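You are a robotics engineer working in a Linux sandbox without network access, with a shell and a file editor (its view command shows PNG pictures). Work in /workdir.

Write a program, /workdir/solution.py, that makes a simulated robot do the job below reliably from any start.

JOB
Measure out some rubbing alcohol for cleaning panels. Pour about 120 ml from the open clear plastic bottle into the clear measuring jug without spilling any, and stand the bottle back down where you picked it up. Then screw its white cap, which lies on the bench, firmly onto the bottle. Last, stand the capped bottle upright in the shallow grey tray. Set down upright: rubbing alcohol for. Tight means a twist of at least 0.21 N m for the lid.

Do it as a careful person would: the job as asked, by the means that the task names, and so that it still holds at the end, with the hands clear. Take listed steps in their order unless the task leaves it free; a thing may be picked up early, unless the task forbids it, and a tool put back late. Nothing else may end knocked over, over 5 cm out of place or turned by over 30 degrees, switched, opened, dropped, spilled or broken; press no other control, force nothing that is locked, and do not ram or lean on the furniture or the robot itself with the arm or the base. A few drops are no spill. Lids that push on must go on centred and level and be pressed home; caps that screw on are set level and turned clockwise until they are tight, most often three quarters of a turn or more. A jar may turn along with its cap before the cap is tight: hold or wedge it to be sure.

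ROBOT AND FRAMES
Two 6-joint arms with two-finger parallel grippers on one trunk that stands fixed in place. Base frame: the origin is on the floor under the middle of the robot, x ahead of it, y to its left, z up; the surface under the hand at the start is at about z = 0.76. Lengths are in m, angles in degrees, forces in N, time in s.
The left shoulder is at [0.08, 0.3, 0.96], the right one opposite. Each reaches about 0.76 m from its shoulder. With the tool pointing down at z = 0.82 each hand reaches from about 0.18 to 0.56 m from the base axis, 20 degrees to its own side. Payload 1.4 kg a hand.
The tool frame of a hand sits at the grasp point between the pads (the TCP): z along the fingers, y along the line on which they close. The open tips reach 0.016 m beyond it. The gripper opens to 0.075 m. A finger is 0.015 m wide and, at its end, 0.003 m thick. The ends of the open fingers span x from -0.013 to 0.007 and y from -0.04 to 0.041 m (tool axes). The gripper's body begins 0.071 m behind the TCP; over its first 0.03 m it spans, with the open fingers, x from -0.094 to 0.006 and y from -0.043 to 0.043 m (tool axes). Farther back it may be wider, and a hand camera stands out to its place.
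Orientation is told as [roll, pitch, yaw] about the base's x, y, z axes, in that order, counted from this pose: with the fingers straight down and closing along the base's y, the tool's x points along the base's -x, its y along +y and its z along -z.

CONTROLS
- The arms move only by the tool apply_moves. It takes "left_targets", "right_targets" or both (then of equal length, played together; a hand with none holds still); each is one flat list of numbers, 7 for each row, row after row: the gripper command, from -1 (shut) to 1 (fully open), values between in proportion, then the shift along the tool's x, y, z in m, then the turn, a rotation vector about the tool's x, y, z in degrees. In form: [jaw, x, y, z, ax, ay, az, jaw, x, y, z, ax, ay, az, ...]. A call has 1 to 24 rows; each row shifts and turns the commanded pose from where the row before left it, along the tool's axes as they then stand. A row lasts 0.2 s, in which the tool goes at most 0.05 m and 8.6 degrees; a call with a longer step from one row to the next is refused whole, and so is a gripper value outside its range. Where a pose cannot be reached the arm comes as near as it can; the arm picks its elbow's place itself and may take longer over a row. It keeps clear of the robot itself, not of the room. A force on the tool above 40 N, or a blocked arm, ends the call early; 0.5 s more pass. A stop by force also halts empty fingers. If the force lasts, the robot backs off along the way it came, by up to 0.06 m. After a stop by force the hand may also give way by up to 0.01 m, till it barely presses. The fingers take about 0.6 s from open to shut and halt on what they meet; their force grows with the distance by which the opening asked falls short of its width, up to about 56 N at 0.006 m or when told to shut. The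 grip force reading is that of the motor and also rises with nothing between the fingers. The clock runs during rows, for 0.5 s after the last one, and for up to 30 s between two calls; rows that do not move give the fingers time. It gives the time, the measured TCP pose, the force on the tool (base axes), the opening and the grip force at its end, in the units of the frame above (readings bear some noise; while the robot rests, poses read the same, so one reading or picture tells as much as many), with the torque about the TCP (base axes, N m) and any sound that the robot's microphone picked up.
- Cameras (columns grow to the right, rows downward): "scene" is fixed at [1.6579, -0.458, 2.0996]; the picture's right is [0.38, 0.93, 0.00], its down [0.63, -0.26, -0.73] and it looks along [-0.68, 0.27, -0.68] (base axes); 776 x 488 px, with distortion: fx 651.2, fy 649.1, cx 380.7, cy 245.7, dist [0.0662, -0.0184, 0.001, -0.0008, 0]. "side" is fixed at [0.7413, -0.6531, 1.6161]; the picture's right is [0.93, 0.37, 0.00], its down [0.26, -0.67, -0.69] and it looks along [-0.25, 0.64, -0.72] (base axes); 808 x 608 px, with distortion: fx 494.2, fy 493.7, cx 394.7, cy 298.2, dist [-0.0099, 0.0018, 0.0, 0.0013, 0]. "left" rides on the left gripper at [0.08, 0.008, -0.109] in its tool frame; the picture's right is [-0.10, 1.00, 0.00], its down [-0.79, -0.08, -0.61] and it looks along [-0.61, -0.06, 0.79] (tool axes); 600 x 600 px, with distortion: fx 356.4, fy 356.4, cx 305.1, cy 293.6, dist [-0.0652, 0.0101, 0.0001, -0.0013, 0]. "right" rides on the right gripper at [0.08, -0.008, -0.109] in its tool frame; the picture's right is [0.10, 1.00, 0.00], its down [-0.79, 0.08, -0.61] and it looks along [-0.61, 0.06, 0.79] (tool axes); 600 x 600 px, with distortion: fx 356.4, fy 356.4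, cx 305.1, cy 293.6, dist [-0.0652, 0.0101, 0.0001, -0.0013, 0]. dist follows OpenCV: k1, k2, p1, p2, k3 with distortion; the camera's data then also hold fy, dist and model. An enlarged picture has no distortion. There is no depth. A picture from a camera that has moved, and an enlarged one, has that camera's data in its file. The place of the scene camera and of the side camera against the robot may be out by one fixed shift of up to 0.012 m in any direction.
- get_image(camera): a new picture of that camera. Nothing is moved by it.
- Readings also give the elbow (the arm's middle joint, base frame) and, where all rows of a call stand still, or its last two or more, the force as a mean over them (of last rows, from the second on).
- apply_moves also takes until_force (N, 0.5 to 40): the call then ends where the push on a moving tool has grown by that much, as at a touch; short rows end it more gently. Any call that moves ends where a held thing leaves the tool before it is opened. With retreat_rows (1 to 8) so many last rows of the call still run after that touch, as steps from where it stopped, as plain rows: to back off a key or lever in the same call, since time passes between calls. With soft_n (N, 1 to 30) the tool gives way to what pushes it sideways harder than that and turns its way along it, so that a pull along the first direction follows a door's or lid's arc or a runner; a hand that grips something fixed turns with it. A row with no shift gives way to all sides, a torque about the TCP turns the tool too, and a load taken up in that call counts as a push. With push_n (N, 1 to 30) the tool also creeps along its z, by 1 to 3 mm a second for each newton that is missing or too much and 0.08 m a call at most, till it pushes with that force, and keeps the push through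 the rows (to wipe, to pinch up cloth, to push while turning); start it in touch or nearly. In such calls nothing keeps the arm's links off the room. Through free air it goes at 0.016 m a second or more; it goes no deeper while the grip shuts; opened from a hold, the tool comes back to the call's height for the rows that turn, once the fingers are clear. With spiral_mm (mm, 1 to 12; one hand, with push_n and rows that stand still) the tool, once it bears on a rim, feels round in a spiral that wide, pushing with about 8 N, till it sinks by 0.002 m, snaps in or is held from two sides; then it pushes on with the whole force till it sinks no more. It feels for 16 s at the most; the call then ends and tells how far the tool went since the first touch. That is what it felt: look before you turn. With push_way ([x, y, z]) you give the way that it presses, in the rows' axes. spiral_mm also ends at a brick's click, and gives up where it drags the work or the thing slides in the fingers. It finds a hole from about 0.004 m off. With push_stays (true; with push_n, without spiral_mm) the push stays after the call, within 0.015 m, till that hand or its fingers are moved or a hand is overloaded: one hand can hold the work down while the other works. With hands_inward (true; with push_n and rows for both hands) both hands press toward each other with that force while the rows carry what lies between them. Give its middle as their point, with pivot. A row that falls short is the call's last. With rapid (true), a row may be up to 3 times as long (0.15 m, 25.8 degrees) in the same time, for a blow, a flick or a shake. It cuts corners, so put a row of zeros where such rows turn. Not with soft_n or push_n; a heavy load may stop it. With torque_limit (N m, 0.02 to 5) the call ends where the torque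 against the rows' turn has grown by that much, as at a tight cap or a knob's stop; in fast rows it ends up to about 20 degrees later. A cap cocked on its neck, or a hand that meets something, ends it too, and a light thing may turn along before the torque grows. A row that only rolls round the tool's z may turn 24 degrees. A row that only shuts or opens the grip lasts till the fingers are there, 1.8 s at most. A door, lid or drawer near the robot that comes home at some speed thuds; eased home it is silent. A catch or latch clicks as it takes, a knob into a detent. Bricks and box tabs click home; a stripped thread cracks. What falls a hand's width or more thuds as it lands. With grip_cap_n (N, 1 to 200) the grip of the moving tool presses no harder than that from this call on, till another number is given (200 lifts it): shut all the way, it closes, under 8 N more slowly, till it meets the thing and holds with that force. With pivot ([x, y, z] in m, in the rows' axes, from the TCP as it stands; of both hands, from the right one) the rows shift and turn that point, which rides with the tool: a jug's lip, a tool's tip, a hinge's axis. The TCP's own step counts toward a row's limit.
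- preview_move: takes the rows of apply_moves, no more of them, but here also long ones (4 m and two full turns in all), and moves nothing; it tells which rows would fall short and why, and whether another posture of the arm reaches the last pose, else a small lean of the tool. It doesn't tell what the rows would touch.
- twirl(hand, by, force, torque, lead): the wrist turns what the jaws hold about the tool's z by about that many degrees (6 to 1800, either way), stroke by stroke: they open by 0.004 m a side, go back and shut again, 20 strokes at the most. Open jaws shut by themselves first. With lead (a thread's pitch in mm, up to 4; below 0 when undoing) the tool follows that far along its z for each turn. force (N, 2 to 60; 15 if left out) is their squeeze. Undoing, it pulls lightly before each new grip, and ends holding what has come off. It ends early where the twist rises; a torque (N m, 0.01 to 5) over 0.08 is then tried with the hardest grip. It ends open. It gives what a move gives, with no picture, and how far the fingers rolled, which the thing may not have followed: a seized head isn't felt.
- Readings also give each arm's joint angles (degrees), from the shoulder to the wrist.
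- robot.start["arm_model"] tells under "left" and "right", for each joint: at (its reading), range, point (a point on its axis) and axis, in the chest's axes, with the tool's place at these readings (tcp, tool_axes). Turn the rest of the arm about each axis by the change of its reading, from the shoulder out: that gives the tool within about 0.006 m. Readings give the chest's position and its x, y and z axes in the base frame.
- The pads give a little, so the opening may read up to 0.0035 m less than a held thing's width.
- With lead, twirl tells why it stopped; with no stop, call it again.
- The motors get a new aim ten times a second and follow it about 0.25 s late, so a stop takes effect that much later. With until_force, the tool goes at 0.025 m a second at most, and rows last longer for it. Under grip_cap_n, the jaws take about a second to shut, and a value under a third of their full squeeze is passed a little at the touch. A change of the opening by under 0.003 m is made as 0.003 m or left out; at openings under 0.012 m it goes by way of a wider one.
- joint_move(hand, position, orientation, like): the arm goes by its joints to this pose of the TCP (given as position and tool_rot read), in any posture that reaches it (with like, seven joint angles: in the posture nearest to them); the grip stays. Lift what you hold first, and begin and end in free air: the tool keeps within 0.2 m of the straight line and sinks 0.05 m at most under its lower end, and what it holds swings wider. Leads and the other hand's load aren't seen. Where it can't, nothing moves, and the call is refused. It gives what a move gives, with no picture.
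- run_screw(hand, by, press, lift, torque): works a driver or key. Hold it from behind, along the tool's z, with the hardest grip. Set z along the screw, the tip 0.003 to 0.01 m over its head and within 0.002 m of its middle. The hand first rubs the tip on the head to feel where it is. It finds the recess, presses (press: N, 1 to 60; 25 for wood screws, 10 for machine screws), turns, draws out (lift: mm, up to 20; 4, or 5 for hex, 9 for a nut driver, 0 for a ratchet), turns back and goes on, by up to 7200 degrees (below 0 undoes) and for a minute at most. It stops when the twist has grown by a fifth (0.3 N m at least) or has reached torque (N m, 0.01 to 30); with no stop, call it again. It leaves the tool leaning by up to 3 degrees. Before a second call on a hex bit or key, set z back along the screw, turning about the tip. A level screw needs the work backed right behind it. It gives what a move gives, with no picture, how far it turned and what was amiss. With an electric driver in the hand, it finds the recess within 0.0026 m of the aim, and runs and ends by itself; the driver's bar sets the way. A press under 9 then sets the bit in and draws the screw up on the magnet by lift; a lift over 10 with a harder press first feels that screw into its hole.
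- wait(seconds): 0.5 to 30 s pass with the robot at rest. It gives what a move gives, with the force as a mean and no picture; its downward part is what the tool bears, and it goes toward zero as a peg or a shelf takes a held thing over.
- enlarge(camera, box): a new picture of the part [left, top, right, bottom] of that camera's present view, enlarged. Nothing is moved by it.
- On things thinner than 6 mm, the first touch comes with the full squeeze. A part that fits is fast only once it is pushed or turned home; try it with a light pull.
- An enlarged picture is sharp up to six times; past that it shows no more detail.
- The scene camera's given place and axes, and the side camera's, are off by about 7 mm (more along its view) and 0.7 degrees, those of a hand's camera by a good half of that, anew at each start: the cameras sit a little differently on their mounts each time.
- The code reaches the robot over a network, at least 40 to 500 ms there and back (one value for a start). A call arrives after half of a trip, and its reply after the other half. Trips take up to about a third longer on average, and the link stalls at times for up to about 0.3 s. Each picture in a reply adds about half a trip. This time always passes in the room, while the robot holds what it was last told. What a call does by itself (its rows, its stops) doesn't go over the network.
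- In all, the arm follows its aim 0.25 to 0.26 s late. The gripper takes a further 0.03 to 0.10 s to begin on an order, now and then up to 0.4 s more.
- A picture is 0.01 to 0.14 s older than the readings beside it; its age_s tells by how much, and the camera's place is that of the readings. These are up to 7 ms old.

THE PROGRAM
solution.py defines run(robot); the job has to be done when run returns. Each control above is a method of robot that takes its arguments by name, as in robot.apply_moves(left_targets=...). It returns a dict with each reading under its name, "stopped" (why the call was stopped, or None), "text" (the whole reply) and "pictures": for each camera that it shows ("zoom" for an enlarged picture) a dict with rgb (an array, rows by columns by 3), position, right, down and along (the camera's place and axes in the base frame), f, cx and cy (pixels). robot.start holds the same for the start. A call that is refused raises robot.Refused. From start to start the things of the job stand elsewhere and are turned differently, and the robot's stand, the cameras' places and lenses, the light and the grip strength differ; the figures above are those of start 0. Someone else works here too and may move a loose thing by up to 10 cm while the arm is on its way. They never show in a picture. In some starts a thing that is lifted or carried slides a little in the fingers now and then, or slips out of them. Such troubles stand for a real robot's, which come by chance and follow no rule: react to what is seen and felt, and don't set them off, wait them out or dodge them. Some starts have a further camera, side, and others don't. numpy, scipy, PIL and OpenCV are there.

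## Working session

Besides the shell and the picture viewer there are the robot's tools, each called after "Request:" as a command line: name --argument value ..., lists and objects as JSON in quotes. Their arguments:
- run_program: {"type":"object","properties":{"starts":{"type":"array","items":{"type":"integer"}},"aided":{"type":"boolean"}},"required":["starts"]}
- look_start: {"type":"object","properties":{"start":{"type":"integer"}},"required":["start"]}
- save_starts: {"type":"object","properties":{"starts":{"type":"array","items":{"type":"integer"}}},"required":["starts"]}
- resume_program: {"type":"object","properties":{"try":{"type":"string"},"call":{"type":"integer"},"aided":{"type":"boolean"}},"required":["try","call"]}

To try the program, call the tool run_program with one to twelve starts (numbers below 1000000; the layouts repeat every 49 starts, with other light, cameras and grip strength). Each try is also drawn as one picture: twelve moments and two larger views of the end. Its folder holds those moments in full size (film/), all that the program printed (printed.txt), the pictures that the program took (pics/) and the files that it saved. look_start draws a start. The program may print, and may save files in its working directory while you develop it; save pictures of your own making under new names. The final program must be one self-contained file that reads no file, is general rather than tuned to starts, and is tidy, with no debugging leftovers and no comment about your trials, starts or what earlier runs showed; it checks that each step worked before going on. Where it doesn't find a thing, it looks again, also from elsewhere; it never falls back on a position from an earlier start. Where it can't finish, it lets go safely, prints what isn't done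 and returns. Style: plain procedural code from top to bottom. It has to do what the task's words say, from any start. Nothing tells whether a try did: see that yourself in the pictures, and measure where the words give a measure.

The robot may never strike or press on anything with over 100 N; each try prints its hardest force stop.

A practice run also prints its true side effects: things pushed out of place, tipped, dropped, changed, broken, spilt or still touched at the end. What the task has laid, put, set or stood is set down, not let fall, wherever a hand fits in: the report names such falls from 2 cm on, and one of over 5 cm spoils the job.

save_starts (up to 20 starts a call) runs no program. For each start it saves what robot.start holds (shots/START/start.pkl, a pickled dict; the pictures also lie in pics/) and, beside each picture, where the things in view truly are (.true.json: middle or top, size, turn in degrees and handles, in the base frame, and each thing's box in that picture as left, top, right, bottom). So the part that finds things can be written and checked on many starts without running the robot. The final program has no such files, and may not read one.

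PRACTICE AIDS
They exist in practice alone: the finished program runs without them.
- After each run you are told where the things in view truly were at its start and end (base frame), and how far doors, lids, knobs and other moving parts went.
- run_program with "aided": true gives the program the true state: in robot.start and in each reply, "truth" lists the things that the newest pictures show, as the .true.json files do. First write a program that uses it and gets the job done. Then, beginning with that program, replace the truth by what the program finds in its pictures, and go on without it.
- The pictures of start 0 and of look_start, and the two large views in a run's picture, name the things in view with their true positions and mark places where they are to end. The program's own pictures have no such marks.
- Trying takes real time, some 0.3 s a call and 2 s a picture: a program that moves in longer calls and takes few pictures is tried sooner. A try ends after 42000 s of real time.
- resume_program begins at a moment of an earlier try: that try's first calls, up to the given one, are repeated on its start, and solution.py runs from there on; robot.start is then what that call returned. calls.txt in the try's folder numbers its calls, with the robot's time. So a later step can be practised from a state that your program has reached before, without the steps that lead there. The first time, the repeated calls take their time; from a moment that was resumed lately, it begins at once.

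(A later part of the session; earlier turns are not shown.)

View /workdir/runs/034_start206/film.png

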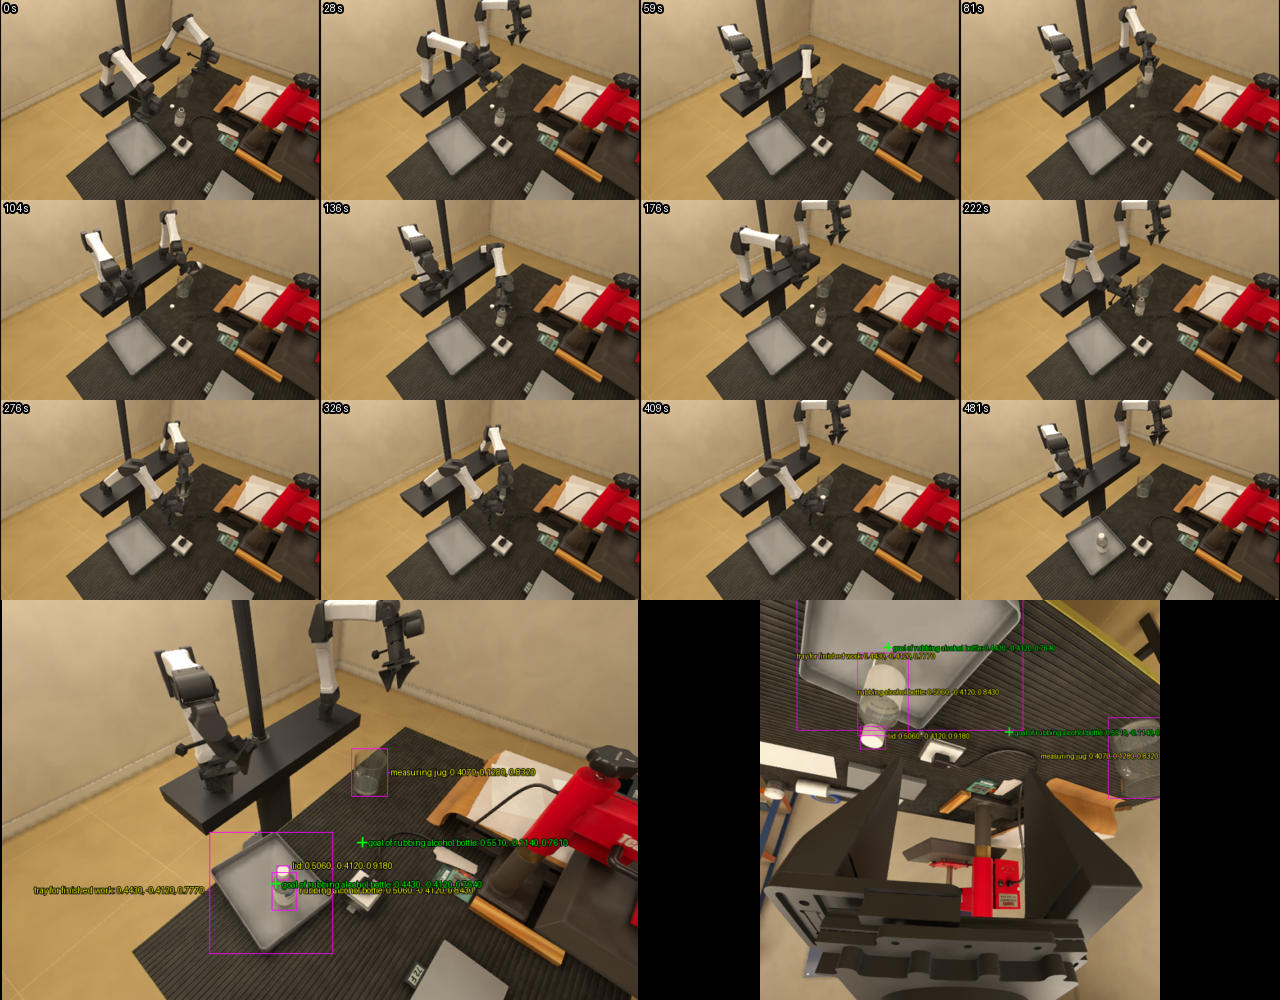

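```bash
cd /workdir && ls && wc -l parts/*.py && cat dev/build.sh
```

```text
__pycache__
dev
parts
parts_v1
parts_v2
parts_v3
parts_v4
pics
runs
shots
solution.py
start0
v
  210 parts/a_base.py
  109 parts/b_move.py
  147 parts/c_cam.py
  164 parts/d_room.py
  252 parts/e_find.py
  112 parts/f_survey.py
  205 parts/g_grasp.py
  152 parts/h_pour.py
  201 parts/i_cap.py
   82 parts/j_run.py
 1634 total
#!/bin/bash
cd /workdir; cat parts/*.py "$@" > solution.py
```

```bash
cd /workdir && cat parts/a_base.py parts/b_move.py
```

```text
"""Pour 120 ml from the bottle into the jug, stand the bottle back, cap it, stand it in the tray."""
from functools import lru_cache
from itertools import product

import cv2
import numpy as np
from scipy.optimize import least_squares, minimize
from scipy.spatial.distance import cdist
from scipy.spatial.transform import Rotation

# Lengths are in m, angles in degrees, volumes in ml.
BENCH = 0.76                        # height of the bench top
RIB = 0.0142                        # pitch of the mat's ribs, which run along y
UP = np.array([0.0, 0.0, 1.0])
TOOL_DOWN = np.diag([-1.0, 1.0, -1.0])
JOINTS = [0, 1, 3, 4, 5, 6]         # the six real joints among the seven that are read
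ELBOW = (20, 155)                   # the elbow is neither stretched nor folded beyond this
JAW = 0.075                         # widest opening
TRAY = np.array([0.15, 0.12, 0.035])  # half length, half width, height
TRAY_FLOOR = 0.004
JUG_RIM, JUG_FLOOR = 0.145, 0.004   # heights over the jug's foot
LIP = 0.158                         # height of the bottle
CAP_HOME = 0.146                    # height over the bottle's foot of the rim of a cap that is screwed down
DOSE = 120.0


class Setback(Exception):
    """Something is not as a step needs it; the step has to be begun again."""


# ---------------------------------------------------------------- geometry

def unit(v):
    v = np.asarray(v, float)
    return v / np.linalg.norm(v, axis=-1, keepdims=True)


def spin(vector):
    """Rotation matrix of a rotation vector in radians."""
    return cv2.Rodrigues(np.asarray(vector, float))[0]


def spin_of(R):
    """Rotation vector, in radians, of a rotation matrix."""
    return Rotation.from_matrix(R).as_rotvec()


def turn(axis, degrees):
    return spin(unit(axis) * np.radians(degrees))


def angle_between(a, b):
    return np.degrees(np.arccos(np.clip(unit(a) @ unit(b), -1, 1)))


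def swing(a, b):
    """The least rotation that takes direction a to direction b."""
    axis = np.cross(unit(a), unit(b))
    return turn(axis, angle_between(a, b)) if np.linalg.norm(axis) > 1e-9 else np.eye(3)


def heading(degrees):
    return np.array([np.cos(np.radians(degrees)), np.sin(np.radians(degrees)), 0.0])


def bearing(v):
    return np.degrees(np.arctan2(v[1], v[0]))


def aim(azimuth, pitch, roll=0.0):
    """Tool axes with the fingers toward an azimuth, so many degrees below the level."""
    return turn(UP, azimuth) @ turn([0, 1, 0], pitch - 90) @ TOOL_DOWN @ turn(UP, roll)


def blend(a, b, step=0.02, step_angle=5.0):
    """Poses on the straight way from pose a (left out) to pose b."""
    w = spin_of(b[1] @ a[1].T)
    n = max(1, int(np.ceil(max(np.linalg.norm(b[0] - a[0]) / step, np.degrees(np.linalg.norm(w)) / step_angle))))
    return [(a[0] + (b[0] - a[0]) * k / n, spin(w * k / n) @ a[1]) for k in range(1, n + 1)]


# ---------------------------------------------------------------- arm model
# The readings come from the motors, so each arm gets a model of its errors that is fitted to
# pictures of the mat. All poses below are true poses unless they are called "read".

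# The posture with the hand hanging before the shoulder. In it the TCP lies where it is read.
HOME = np.array([0.0, 26.3, 92.0, 61.5, 89.6, 0.0])
# Likely values and spreads of: joint offsets, sag per N m, tilt of the arm's foot, error of the TCP
# in that posture, and turn of the camera on its mount.
LIKELY_ERRORS = np.r_[[0, 0, 0.7, 0, 0, 0], [0.05, 0.03, 0.25, 0.6], np.radians([0, -1.3, 0]), [0] * 6]
ERROR_SPREADS = np.r_[[0.4, 0.5, 0.6, 3.0, 2.0, 4.0], [0.02, 0.04, 0.12, 0.3], np.radians([0.15, 0.35, 0.1]),
                      [0.002] * 3, np.radians([0.3] * 3)]
LINK_WEIGHTS = np.array([12.0, 9.0, 4.0, 3.5, 6.0])


def read_pose(reply, hand):
    R = Rotation.from_euler("xyz", reply[hand + "_tool_rot"], degrees=True).as_matrix() @ TOOL_DOWN
    return np.array(reply[hand + "_position"]), R


def camera_axes(picture):
    return Rotation.from_matrix(np.c_[picture["right"], picture["down"], picture["along"]]).as_matrix()


def make_arm(robot, hand):
    model, chest = robot.start["arm_model"][hand], np.array(robot.start["chest position"])
    axes = unit(np.array(model["axis"])[JOINTS])
    arm = {"robot": robot, "hand": hand, "side": 1 if hand == "left" else -1, "jaw": 1.0,
           "at": np.array(model["at"])[JOINTS], "range": np.array(model["range"])[JOINTS],
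           "points": np.array(model["point"])[JOINTS] + chest, "axes": axes,
           "tcp": np.array(model["tcp"]) + chest,
           "tool": Rotation.from_matrix(np.array(model["tool_axes"]).T).as_matrix(),
           "levelled": [], "mount_shift": np.zeros(3), "held": None, "reply": robot.start}
    p, R = read_pose(robot.start, hand)
    picture = robot.start["pictures"][hand]
    arm["mount_read"] = (R.T @ (picture["position"] - p), R.T @ camera_axes(picture))
    arm["lens"] = {key: picture[key] for key in ("f", "fy", "cx", "cy", "dist")}
    arm["width"] = len(picture["rgb"])
    arm["sent"] = joints_now(arm)
    set_errors(arm, np.zeros(len(ERROR_SPREADS)))
    return arm


def chain(arm, q):
    """The TCP's pose, and the joints' points and axes, of a faultless arm."""
    R, t, points, axes = np.eye(3), np.zeros(3), [], []
    for point, axis, angle in zip(arm["points"], arm["axes"], np.radians(q - arm["at"])):
        points.append(R @ point + t)
        axes.append(R @ axis)
        R = R @ spin(axis * angle)
        t = points[-1] - R @ point
    return R @ arm["tcp"] + t, R @ arm["tool"], np.array(points), np.array(axes)


def sag_torques(arm, q):
    """Torque of the links' weight on joints 2 to 5."""
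    p, R, points, axes = chain(arm, q)
    middles = np.vstack([(points[1:4] + points[2:5]) / 2, points[5], p + R @ [-0.044, 0, -0.09]])
    levers = np.array([LINK_WEIGHTS[i - 1:] @ (middles[i - 1:] - points[i]) for i in range(1, 5)])
    return levers[:, 0] * axes[1:5, 1] - levers[:, 1] * axes[1:5, 0]


def joint_errors(arm, q):
    return arm["offsets"] + np.r_[0, arm["sag"] * sag_torques(arm, q), 0]


def set_errors(arm, x):
    e = LIKELY_ERRORS + x * ERROR_SPREADS
    arm.update(errors=x, offsets=e[:6], sag=e[6:10], foot=spin(e[10:13]))
    arm["shift"] = chain(arm, HOME)[0] + e[13:16] - arm["foot"] @ chain(arm, HOME + joint_errors(arm, HOME))[0]
    arm["mount"] = (spin(e[16:19]) @ (arm["mount_read"][0] + arm["mount_shift"]), spin(e[16:19]) @ arm["mount_read"][1])


def true_pose(arm, q):
    p, R = chain(arm, q + joint_errors(arm, q))[:2]
    return arm["foot"] @ p + arm["shift"], arm["foot"] @ R


def solve_chain(arm, p, R, q, offsets):
    """Joint readings that, with these offsets, bring the chain to a pose; and by how much they miss."""
    for _ in range(30):
        at, axes_now, points, axes = chain(arm, q + offsets)
        miss = np.r_[p - at, 0.2 * cv2.Rodrigues(R @ axes_now.T)[0][:, 0]]
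        if miss @ miss < 1e-9:
            break
        J = np.r_[np.cross(axes, at - points).T, 0.2 * axes.T]
        dq = np.degrees(J.T @ np.linalg.solve(J @ J.T + 2e-5 * np.eye(6), miss))
        moved = np.clip(q + dq * min(1, 30 / np.abs(dq).max()), arm["range"][:, 0], arm["range"][:, 1])
        if np.abs(moved - q).max() < 0.002:
            break
        q = moved
    return q, np.linalg.norm(miss)


def joints_for(arm, pose, q=None, spare=2.0):
    """Joint readings for a true pose, or None if it is out of reach."""
    q = HOME if q is None else q
    p, R = arm["foot"].T @ (pose[0] - arm["shift"]), arm["foot"].T @ pose[1]
    for _ in range(2):
        q, miss = solve_chain(arm, p, R, q, joint_errors(arm, q))
        if miss > 0.004:
            return None
    left = min(*(q - arm["range"][:, 0]), *(arm["range"][:, 1] - q), q[2] - ELBOW[0], ELBOW[1] - q[2])
    return q if miss < 0.0003 and left >= spare else None


def joints_now(arm):
    q = np.array(arm["reply"][arm["hand"] + "_joint angles"])[JOINTS]
    return solve_chain(arm, *read_pose(arm["reply"], arm["hand"]), q, 0)[0]


def pose_now(arm):
    return true_pose(arm, joints_now(arm))


def camera_at(arm, pose):
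    return pose[0] + pose[1] @ arm["mount"][0], pose[1] @ arm["mount"][1]


def calibrate(arm):
    """Fit the arm's errors to all of its pictures that were levelled on the mat."""
    def misfit(x):
        set_errors(arm, x)
        rows = [x]
        for q, height, axes, weights in arm["levelled"]:
            C, A = camera_at(arm, true_pose(arm, q))
            r = weights @ np.r_[spin_of(axes @ A.T), height - C[2]]
            rows.append(r / (1 + r @ r / 9) ** 0.25)
        return np.concatenate(rows)
    set_errors(arm, least_squares(misfit, arm["errors"], max_nfev=12, ftol=1e-3).x)


# ---------------------------------------------------------------- moving
# The joints are soft, so the command leads the arm. arm["sent"] is the posture last commanded.

def gap(arm):
    return arm["reply"][arm["hand"] + "_finger_gap"]


def take_reply(arm, reply):
    """Note the newest readings, and make sure that both hands still have what they held."""
    arm["reply"] = arm["other"]["reply"] = reply
    for each in (arm, arm["other"]):
        held = each["held"]
        if held and gap(each) < held["width"] - 0.008:
            each["held"] = None
            raise Setback(f"the {held['name']} slipped out of the fingers")


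def wait(arm, seconds):
    take_reply(arm, arm["robot"].wait(seconds=seconds))


def lead_now(arm):
    return arm["sent"] - joints_now(arm)


def stand_easy(arm):
    """Command the pose in which the arm stands."""
    hand, reply, arm["sent"] = arm["hand"], arm["reply"], joints_now(arm)
    take_reply(arm, arm["robot"].joint_move(hand=hand, position=reply[hand + "_position"],
                                            orientation=reply[hand + "_tool_rot"], like=reply[hand + "_joint angles"]))


def command(arm, postures, **options):
    """Command these postures, one row each. Returns whether a torque limit ended the move."""
    p, R = chain(arm, arm["sent"])[:2]
    rows = []
    for q in postures:
        for p_next, R_next in blend((p, R), chain(arm, q)[:2], 0.048, 8.4):
            rows.append((q, [arm["jaw"], *(R.T @ (p_next - p)), *np.degrees(spin_of(R.T @ R_next))]))
            p, R = p_next, R_next
    for first in range(0, len(rows), 24):
        batch = rows[first:first + 24]
        targets = {arm["hand"] + "_targets": [float(v) for _, row in batch for v in row]}
        arm["reply"] = reply = arm["robot"].apply_moves(**targets, **options)
        arm["sent"] = joints_now(arm) if reply["stopped"] else batch[-1][0]
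        take_reply(arm, reply)
        if reply["stopped"]:
            if "torque_limit" in options and "torque" in reply["stopped"]:
                return True
            raise Setback(reply["stopped"])
        if "out of reach" in reply["text"] or np.abs(lead_now(arm)).max() > 7:
            stand_easy(arm)
            if np.abs(postures[-1] - arm["sent"]).max() > 7:
                raise Setback(f"the {arm['hand']} arm does not get where it is sent")
            break
    return False


def play(arm, postures, **options):
    """Take the arm through postures; the command keeps the lead that it has."""
    return command(arm, np.array(postures) + lead_now(arm), **options)


def postures_along(arm, poses, q=None, spare=0.5):
    """Postures for one pose after another, or None if any is out of reach."""
    postures = []
    for pose in poses:
        q = joints_for(arm, pose, q, spare)
        if q is None:
            return None
        postures.append(q)
    return postures


def follow(arm, poses, **options):
    postures = postures_along(arm, poses, joints_now(arm))
    if postures is None:
        raise Setback(f"the {arm['hand']} hand cannot reach where it has to go")
    return play(arm, postures, **options)


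def move(arm, pose, step=0.015):
    """Move the tool on a straight line."""
    follow(arm, blend(pose_now(arm), pose, step))


def settle(arm, pose, within=0.0015, tries=3):
    """Take out what the joints' friction and sag have left of the way to a pose."""
    for _ in range(tries):
        p, R = pose_now(arm)
        if np.linalg.norm(p - pose[0]) < within and np.linalg.norm(spin_of(R @ pose[1].T)) < 0.015:
            break
        move(arm, pose, 0.008)


def joint_line(arm, q_from, q_to, step=0.03, step_angle=7.0):
    """Postures on the straight way in joint space, close enough together to be rows."""
    coarse = [chain(arm, q_from + (q_to - q_from) * k / 6)[:2] for k in range(7)]
    n = 6 * max(max(np.linalg.norm(b[0] - a[0]) / step, np.degrees(np.linalg.norm(spin_of(b[1] @ a[1].T))) / step_angle)
                for a, b in zip(coarse, coarse[1:]))
    n = max(1, int(np.ceil(n)))
    return [q_from + (q_to - q_from) * k / n for k in range(1, n + 1)]


def set_jaw(arm, opening, **options):
    arm["jaw"] = float(np.clip(2 * opening / JAW - 1, -1, 1))
    command(arm, [arm["sent"]] * 4, **options)
```

```bash
cd /workdir && cat parts/c_cam.py parts/d_room.py
```

```text
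# ---------------------------------------------------------------- pictures
# A view is a picture with its camera's true place C and axes A (columns: right, down, along).

def rays(view, pixels):
    """Directions, in the camera's axes, of these pixels."""
    K = np.array([[view["f"], 0, view["cx"]], [0, view["fy"], view["cy"]], [0, 0, 1]])
    flat = cv2.undistortPoints(np.asarray(pixels, float).reshape(-1, 1, 2), K, view["dist"]).reshape(-1, 2)
    return np.c_[flat, np.ones(len(flat))]


def project(view, points):
    """Pixels of points; those behind the camera or far outside its field land far off the picture."""
    d = (np.asarray(points) - view["C"]) @ view["A"]
    depth = np.maximum(d[..., 2], 1e-6)
    x, y = d[..., 0] / depth, d[..., 1] / depth
    r2 = x * x + y * y
    k1, k2, p1, p2 = view["dist"][:4]
    scale = 1 + k1 * r2 + k2 * r2 * r2
    u = view["cx"] + view["f"] * (x * scale + 2 * p1 * x * y + p2 * (r2 + 2 * x * x))
    v = view["cy"] + view["fy"] * (y * scale + 2 * p2 * x * y + p1 * (r2 + 2 * y * y))
    return np.where((r2 < 3)[..., None], np.stack([u, v], -1), -5000.0)


def make_view(picture):
    return {"rgb": np.asarray(picture["rgb"]), "f": picture["f"], "fy": picture.get("fy", picture["f"]),
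            "cx": picture["cx"], "cy": picture["cy"], "dist": np.asarray(picture.get("dist", np.zeros(5)), float),
            "C": np.asarray(picture["position"], float), "A": camera_axes(picture)}


def rib_direction(view, shade, usable):
    """The direction in which the mat's ribs seem to run, and the pixels that show ribs."""
    smooth = cv2.GaussianBlur(shade, (0, 0), 0.8)
    gx, gy = cv2.Scharr(smooth, -1, 1, 0) / 32, cv2.Scharr(smooth, -1, 0, 1) / 32
    a, b, c = (cv2.GaussianBlur(t, (0, 0), 3) for t in (gx * gx, gx * gy, gy * gy))
    picked = np.zeros_like(usable)
    picked[4:-4:3, 4:-4:3] = True
    picked &= usable & (np.hypot(a - c, 2 * b) > 0.6 * (a + c + 1e-5))
    if picked.sum() < 600:
        return None, None
    across = 0.5 * np.arctan2(2 * b, a - c)[picked]
    pixels, along = np.argwhere(picked)[:, ::-1], np.c_[-np.sin(across), np.cos(across)]
    normals = unit(np.cross(rays(view, pixels - along), rays(view, pixels + along)) @ view["A"].T)
    direction = np.array([0.0, 1.0, 0.0])
    for width in (0.2, 0.15, 0.1, 0.07, 0.05, 0.03, 0.03, 0.03):
        weight = np.clip(1 - (normals @ direction / width) ** 2, 0, 1) ** 2
        direction = np.linalg.eigh((normals * weight[:, None]).T @ normals)[1][:, 0]
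        direction = direction * np.sign(direction[1])
    agree = np.zeros_like(shade)
    agree[picked] = weight > 0.3
    return direction, usable & (cv2.blur(agree, (15, 15)) > 0.6 / 9)


def level_on_mat(view, doubt):
    """The camera's height and axes, and their weights, as the mat's evenly spaced ribs give them; or None."""
    grey = view["rgb"].mean(2).astype(np.float32)
    shade = np.log(grey + 10)
    directions = rays(view, np.argwhere(grey >= 0)[:, ::-1]).reshape(*grey.shape, 3)
    usable = (unit(directions) @ view["A"][2] < -0.3) & (cv2.dilate(cv2.blur(grey, (7, 7)), np.ones((7, 7))) < 135)
    direction, ribs = rib_direction(view, shade, usable)
    if direction is None or ribs.sum() < 9000:
        return None
    A = swing(direction, [0, 1, 0]) @ view["A"]
    ripple = np.clip(shade - cv2.GaussianBlur(shade, (0, 0), 8), -0.25, 0.25)[ribs]
    d = directions[ribs] @ A.T
    profile, bins = np.histogram(np.arctan2(d[:, 0], -d[:, 2]), np.arange(-1.3, 1.3, 0.002), weights=ripple)
    angles, profile = bins[:-1][profile != 0] + 0.001, profile[profile != 0]

    def power(phases, weights):
        wave = np.exp(2j * np.pi / RIB * phases)
        return sum(np.abs(w @ weights) ** 2 for w in (wave, wave * wave, wave * wave * wave))

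    heights = view["C"][2] - BENCH + np.arange(-0.003, 0.003, 0.0005 / doubt) * doubt
    tilts = np.radians(np.arange(-doubt, doubt, 0.15))
    powers = np.array([power(heights[:, None] * np.tan(angles + tilt), profile) for tilt in tilts])
    i, j = np.unravel_index(powers.argmax(), powers.shape)
    A = spin([0, -tilts[i], 0]) @ A
    every = max(1, len(ripple) // 25000)
    d, ripple = directions[ribs][::every] @ A.T, ripple[::every]

    def blur(x):
        turned = d @ spin(x[:3] * 0.003).T
        return -power((heights[j] + x[3] * 0.001) * turned[:, 0] / -turned[:, 2], ripple) / len(ripple) / (ripple @ ripple)

    best = minimize(blur, np.zeros(4), method="BFGS", options={"gtol": 1e-4})
    if -best.fun < 0.15:
        return None
    h = heights[j]
    x, y = (h * d[:, :2] / -d[:, 2:]).T
    slopes = np.c_[x * y / h, -h - x * x / h, -y, x / h, np.ones(len(x))] * ripple[:, None]
    scale = np.array([0.0002, 0.0005, 0.0002, 0.0005])
    spread = np.linalg.inv(slopes.T @ slopes / (ripple @ ripple))[:4, :4] * np.outer(scale, scale)
    weights = np.linalg.inv(np.linalg.cholesky(spread + np.diag([0.0017, 0.0017, 0.0017, 0.0005]) ** 2))
    return BENCH + h + best.x[3] * 0.001, spin(best.x[:3] * 0.003) @ A, weights


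def place_view(arm, view):
    """Give a view the place that the arm's model, as it now stands, finds for it."""
    C, A = camera_at(arm, true_pose(arm, view["q"]))
    view["C"], view["A"] = C + A @ view["offset"], A @ view["crop"]
    return view


def look(arm, box=None):
    """A view from the hand's camera, enlarged if a box is given."""
    robot, hand, q = arm["robot"], arm["hand"], joints_now(arm)
    shift, axes = arm["mount_read"]
    reply = robot.get_image(camera=hand) if box is None else robot.enlarge(camera=hand, box=[int(v) for v in box])
    view = make_view(reply["pictures"][hand if box is None else "zoom"])
    if box is None:
        R = view["A"] @ axes.T
        q = solve_chain(arm, view["C"] - R @ shift, R, q, 0)[0]
    p, R = chain(arm, q)[:2]
    view.update(q=q, hand=hand, offset=(view["C"] - p - R @ shift) @ R @ axes, crop=(R @ axes).T @ view["A"],
                free=np.ones(view["rgb"].shape[:2], np.uint8))
    return place_view(arm, view)


def look_closely(arm, point, radius):
    """An enlarged view of a ball of this radius round a point."""
    C, A = camera_at(arm, pose_now(arm))
    half = np.clip(arm["lens"]["f"] * radius / ((point - C) @ A[:, 2]), 50, 280)
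    u, v = np.clip(project({**arm["lens"], "C": C, "A": A}, point), half, arm["width"] - 1 - half)
    return look(arm, [u - half, v - half, u + half, v + half])


def look_at_bench(arm):
    """A whole view with the robot masked out. It also refines the arm's model."""
    view = look(arm)
    levelled = level_on_mat(view, 10.0 if len(arm["levelled"]) < 3 else 2.0)
    if levelled:
        arm["levelled"].append((view["q"], *levelled))
        calibrate(arm)
        place_view(arm, view)
    view["free"] = free_pixels(view, np.vstack([robot_balls(arm, view["q"]), robot_balls(arm["other"])]))
    return view


def free_pixels(view, balls):
    """Which pixels the robot doesn't cover."""
    free = np.full(view["rgb"].shape[:2], 255, np.uint8)
    depths = (balls[:, :3] - view["C"]) @ view["A"][:, 2]
    for (u, v), depth, radius in zip(project(view, balls[:, :3]), depths, balls[:, 3]):
        if depth > 0.02 and u > -4000:
            cv2.circle(free, (int(u), int(v)), int(view["f"] * (radius + 0.004) / depth), 0, -1)
    return free


# ---------------------------------------------------------------- room to move
# The robot's parts and what it holds are balls (x, y, z, radius). The things on the bench are sets
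# of upright posts (x, y, radius, height). room[name] is the foot and the azimuth of a thing that
# stands in a known place.

POSTS = {"bottle": [(0, 0, 0.031, 0.125), (0, 0, 0.018, 0.164)],
         "cap": [(0, 0, 0.016, 0.016)],
         "jug": [(0, 0, 0.062, 0.147), (-0.058, 0, 0.014, 0.147), (0.083, 0, 0.02, 0.142)],
         "tray": [(a * (TRAY[0] - 0.006), b * (TRAY[1] - 0.006), 0.008, TRAY[2])
                  for k in np.linspace(-1, 1, 21) for a, b in ((k, 1), (k, -1), (1, k), (-1, k))]}


def balls_between(a, b, radius, spacing=0.02):
    n = int(np.ceil(np.linalg.norm(np.subtract(b, a)) / spacing)) + 1
    return np.c_[np.linspace(a, b, n), np.full(n, radius)]


@lru_cache(maxsize=None)
def hand_balls(opening):
    """The hand in its tool axes."""
    balls = [balls_between((-0.044, 0, -0.095), (-0.044, 0, -0.19), 0.029),
             balls_between((0.0, 0, -0.13), (0.07, 0, -0.122), 0.008),
             balls_between((0.087, -0.006, -0.119), (0.087, 0.006, -0.119), 0.021)]
    for y in (-0.031, 0.0, 0.031):
        balls.append(balls_between((-0.082, y, -0.078), (-0.006, y, -0.078), 0.014))
    for side in (-1, 1):
        for x, z, thick in ((-0.006, 0.014, 0.003), (-0.018, 0.0, 0.006), (-0.036, -0.02, 0.010),
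                            (-0.055, -0.04, 0.019), (-0.081, -0.06, 0.028)):
            y = side * (opening + thick) / 2
            balls.append(balls_between((x, y, z), (0.007 - thick / 2, y, z), thick / 2 + 0.001, 0.012))
    return np.vstack(balls)


def load_balls(held):
    """What a hand holds, in its tool axes."""
    if held is None:
        return np.zeros((0, 4))
    if held["name"] == "cap":
        balls = np.array([(0, 0, 0.012, 0.018)])
    else:
        balls = np.vstack([balls_between((0, 0, 0.032), (0, 0, 0.108), 0.032), [(0, 0, 0.15, 0.02)],
                           [(*(0.024 * heading(a) + 0.009 * UP), 0.009) for a in range(0, 360, 45)]])
    return placed(balls, (held["foot"], swing(UP, held["axis"])))


def placed(balls, pose):
    return np.c_[pose[0] + balls[:, :3] @ pose[1].T, balls[:, 3]]


def robot_balls(arm, q=None):
    """An arm with its hand and what it holds, in a posture or as it stands."""
    q = joints_now(arm) if q is None else q
    p, R, points, axes = chain(arm, q + joint_errors(arm, q))
    hand = np.vstack([hand_balls(round(gap(arm), 3)), load_balls(arm["held"])])
    balls = np.vstack([balls_between(points[1], points[2], 0.042, 0.04), balls_between(points[2], points[3], 0.04, 0.03),
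                       balls_between(points[3], points[4] + 0.028 * axes[4], 0.04, 0.03), placed(hand, (p, R))])
    return placed(balls, (arm["shift"], arm["foot"]))


def posts_of(name, place):
    """A thing's posts as x, y, radius and the height of their tops."""
    posts = np.array(POSTS[name])
    middles = place["foot"] + posts[:, :2] @ turn(UP, place["azimuth"]).T[:2]
    return np.c_[middles[:, :2], posts[:, 2], middles[:, 2] + posts[:, 3]]


def room_round(balls, room, others, without=None):
    """The least distance from these balls to the things on the bench, to other balls and to the bench.

    The bench's height is well known, so the hand may come closer to it than to the rest.
    """
    distances = [balls[:, 2] - BENCH + 0.015, (cdist(balls[:, :3], others[:, :3]) - others[:, 3]).min(1)]
    for name, place in room.items():
        if name != without:
            posts = posts_of(name, place)
            beside = np.maximum(cdist(balls[:, :2], posts[:, :2]) - posts[:, 2], 0)
            distances.append(np.hypot(beside, np.maximum(balls[:, 2:3] - posts[:, 3], 0)).min(1))
    return (np.min(distances, 0) - balls[:, 3]).min()


def clearance(arm, room, postures, without=None):
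    balls = np.vstack([robot_balls(arm, q) for q in postures])
    trunk = [balls_between((0.09, -0.4, 0.81), (0.09, 0.4, 0.81), 0.06, 0.04), balls_between((0, 0, 0.8), (0, 0, 1.3), 0.1, 0.05)]
    return room_round(balls, room, np.vstack([robot_balls(arm["other"]), *trunk]), without)


def first_good(options, enough, least):
    """Of (clearance, option) pairs, the first option that is clear enough, else the clearest; or None."""
    best = (least, None)
    for pair in options:
        if pair[0] >= enough:
            return pair[1]
        best = max(best, pair, key=lambda each: each[0])
    return best[1]


def rest_posture(arm):
    return joints_for(arm, (np.array([0.32, 0.36 * arm["side"], 1.08]), aim(-20 * arm["side"], 60)))


def raised(arm, q, height):
    """A posture above this one, in which the arm and its load are at least so high over the bench."""
    p, R = true_pose(arm, q)
    balls = robot_balls(arm, q)
    rise = max(0, BENCH + height - (balls[:, 2] - balls[:, 3]).min())
    outward = heading(bearing(p - arm["points"][0]))
    for back in (0, 0.04, 0.08, 0.12, 0.16, -0.04):
        above = joints_for(arm, (p + rise * UP - back * outward, R), q)
        if above is not None:
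            return above
    return q


def go(arm, room, goal):
    """Take the arm to a posture by the lowest way that is free."""
    start = joints_now(arm)
    ends = clearance(arm, room, [start, goal])
    detours = [[]]
    for height in (0.07, 0.12, 0.2):
        above_start, above_goal = raised(arm, start, height), raised(arm, goal, height)
        detours += [[above_start], [above_goal], [above_start, above_goal]]
    if arm["held"] is None:
        detours.append([above_start, rest_posture(arm), above_goal])

    def leg(a, b):
        if arm["held"] is None:
            return joint_line(arm, a, b)
        return postures_along(arm, blend(true_pose(arm, a), true_pose(arm, b), 0.016), a) or joint_line(arm, a, b, 0.016)

    def ways():
        for detour in detours:
            stops = [start, *detour, goal]
            way = [q for a, b in zip(stops, stops[1:]) for q in leg(a, b)]
            yield clearance(arm, room, way), way

    way = first_good(ways(), min(0.03, ends - 0.2 * abs(ends)), min(0.008, ends - 0.003))
    if way is None:
        raise Setback(f"the {arm['hand']} arm has no free way")
    play(arm, way)


def go_to(arm, room, pose):
    goal = joints_for(arm, pose)
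    if goal is None:
        raise Setback(f"the {arm['hand']} hand cannot reach where it has to go")
    go(arm, room, goal)
    settle(arm, pose, 0.003)


def rest(arm, room):
    go(arm, room, rest_posture(arm))


def back_out(arm, room, name):
    """Take the open hand straight away from a thing."""
    p, R = pose_now(arm)
    back = -heading(bearing(R[:, 2]))
    ways = [postures_along(arm, blend((p, R), (p + a * back + b * UP, R), 0.012), joints_now(arm))
            for a, b in ((0.075, 0.035), (0.06, 0.07), (0.03, 0.1), (0, 0.11), (0.04, 0.04))]
    way = first_good(((clearance(arm, room, way[1:], name), way) for way in ways if way), 0.016, -1)
    if way:
        play(arm, way)
```

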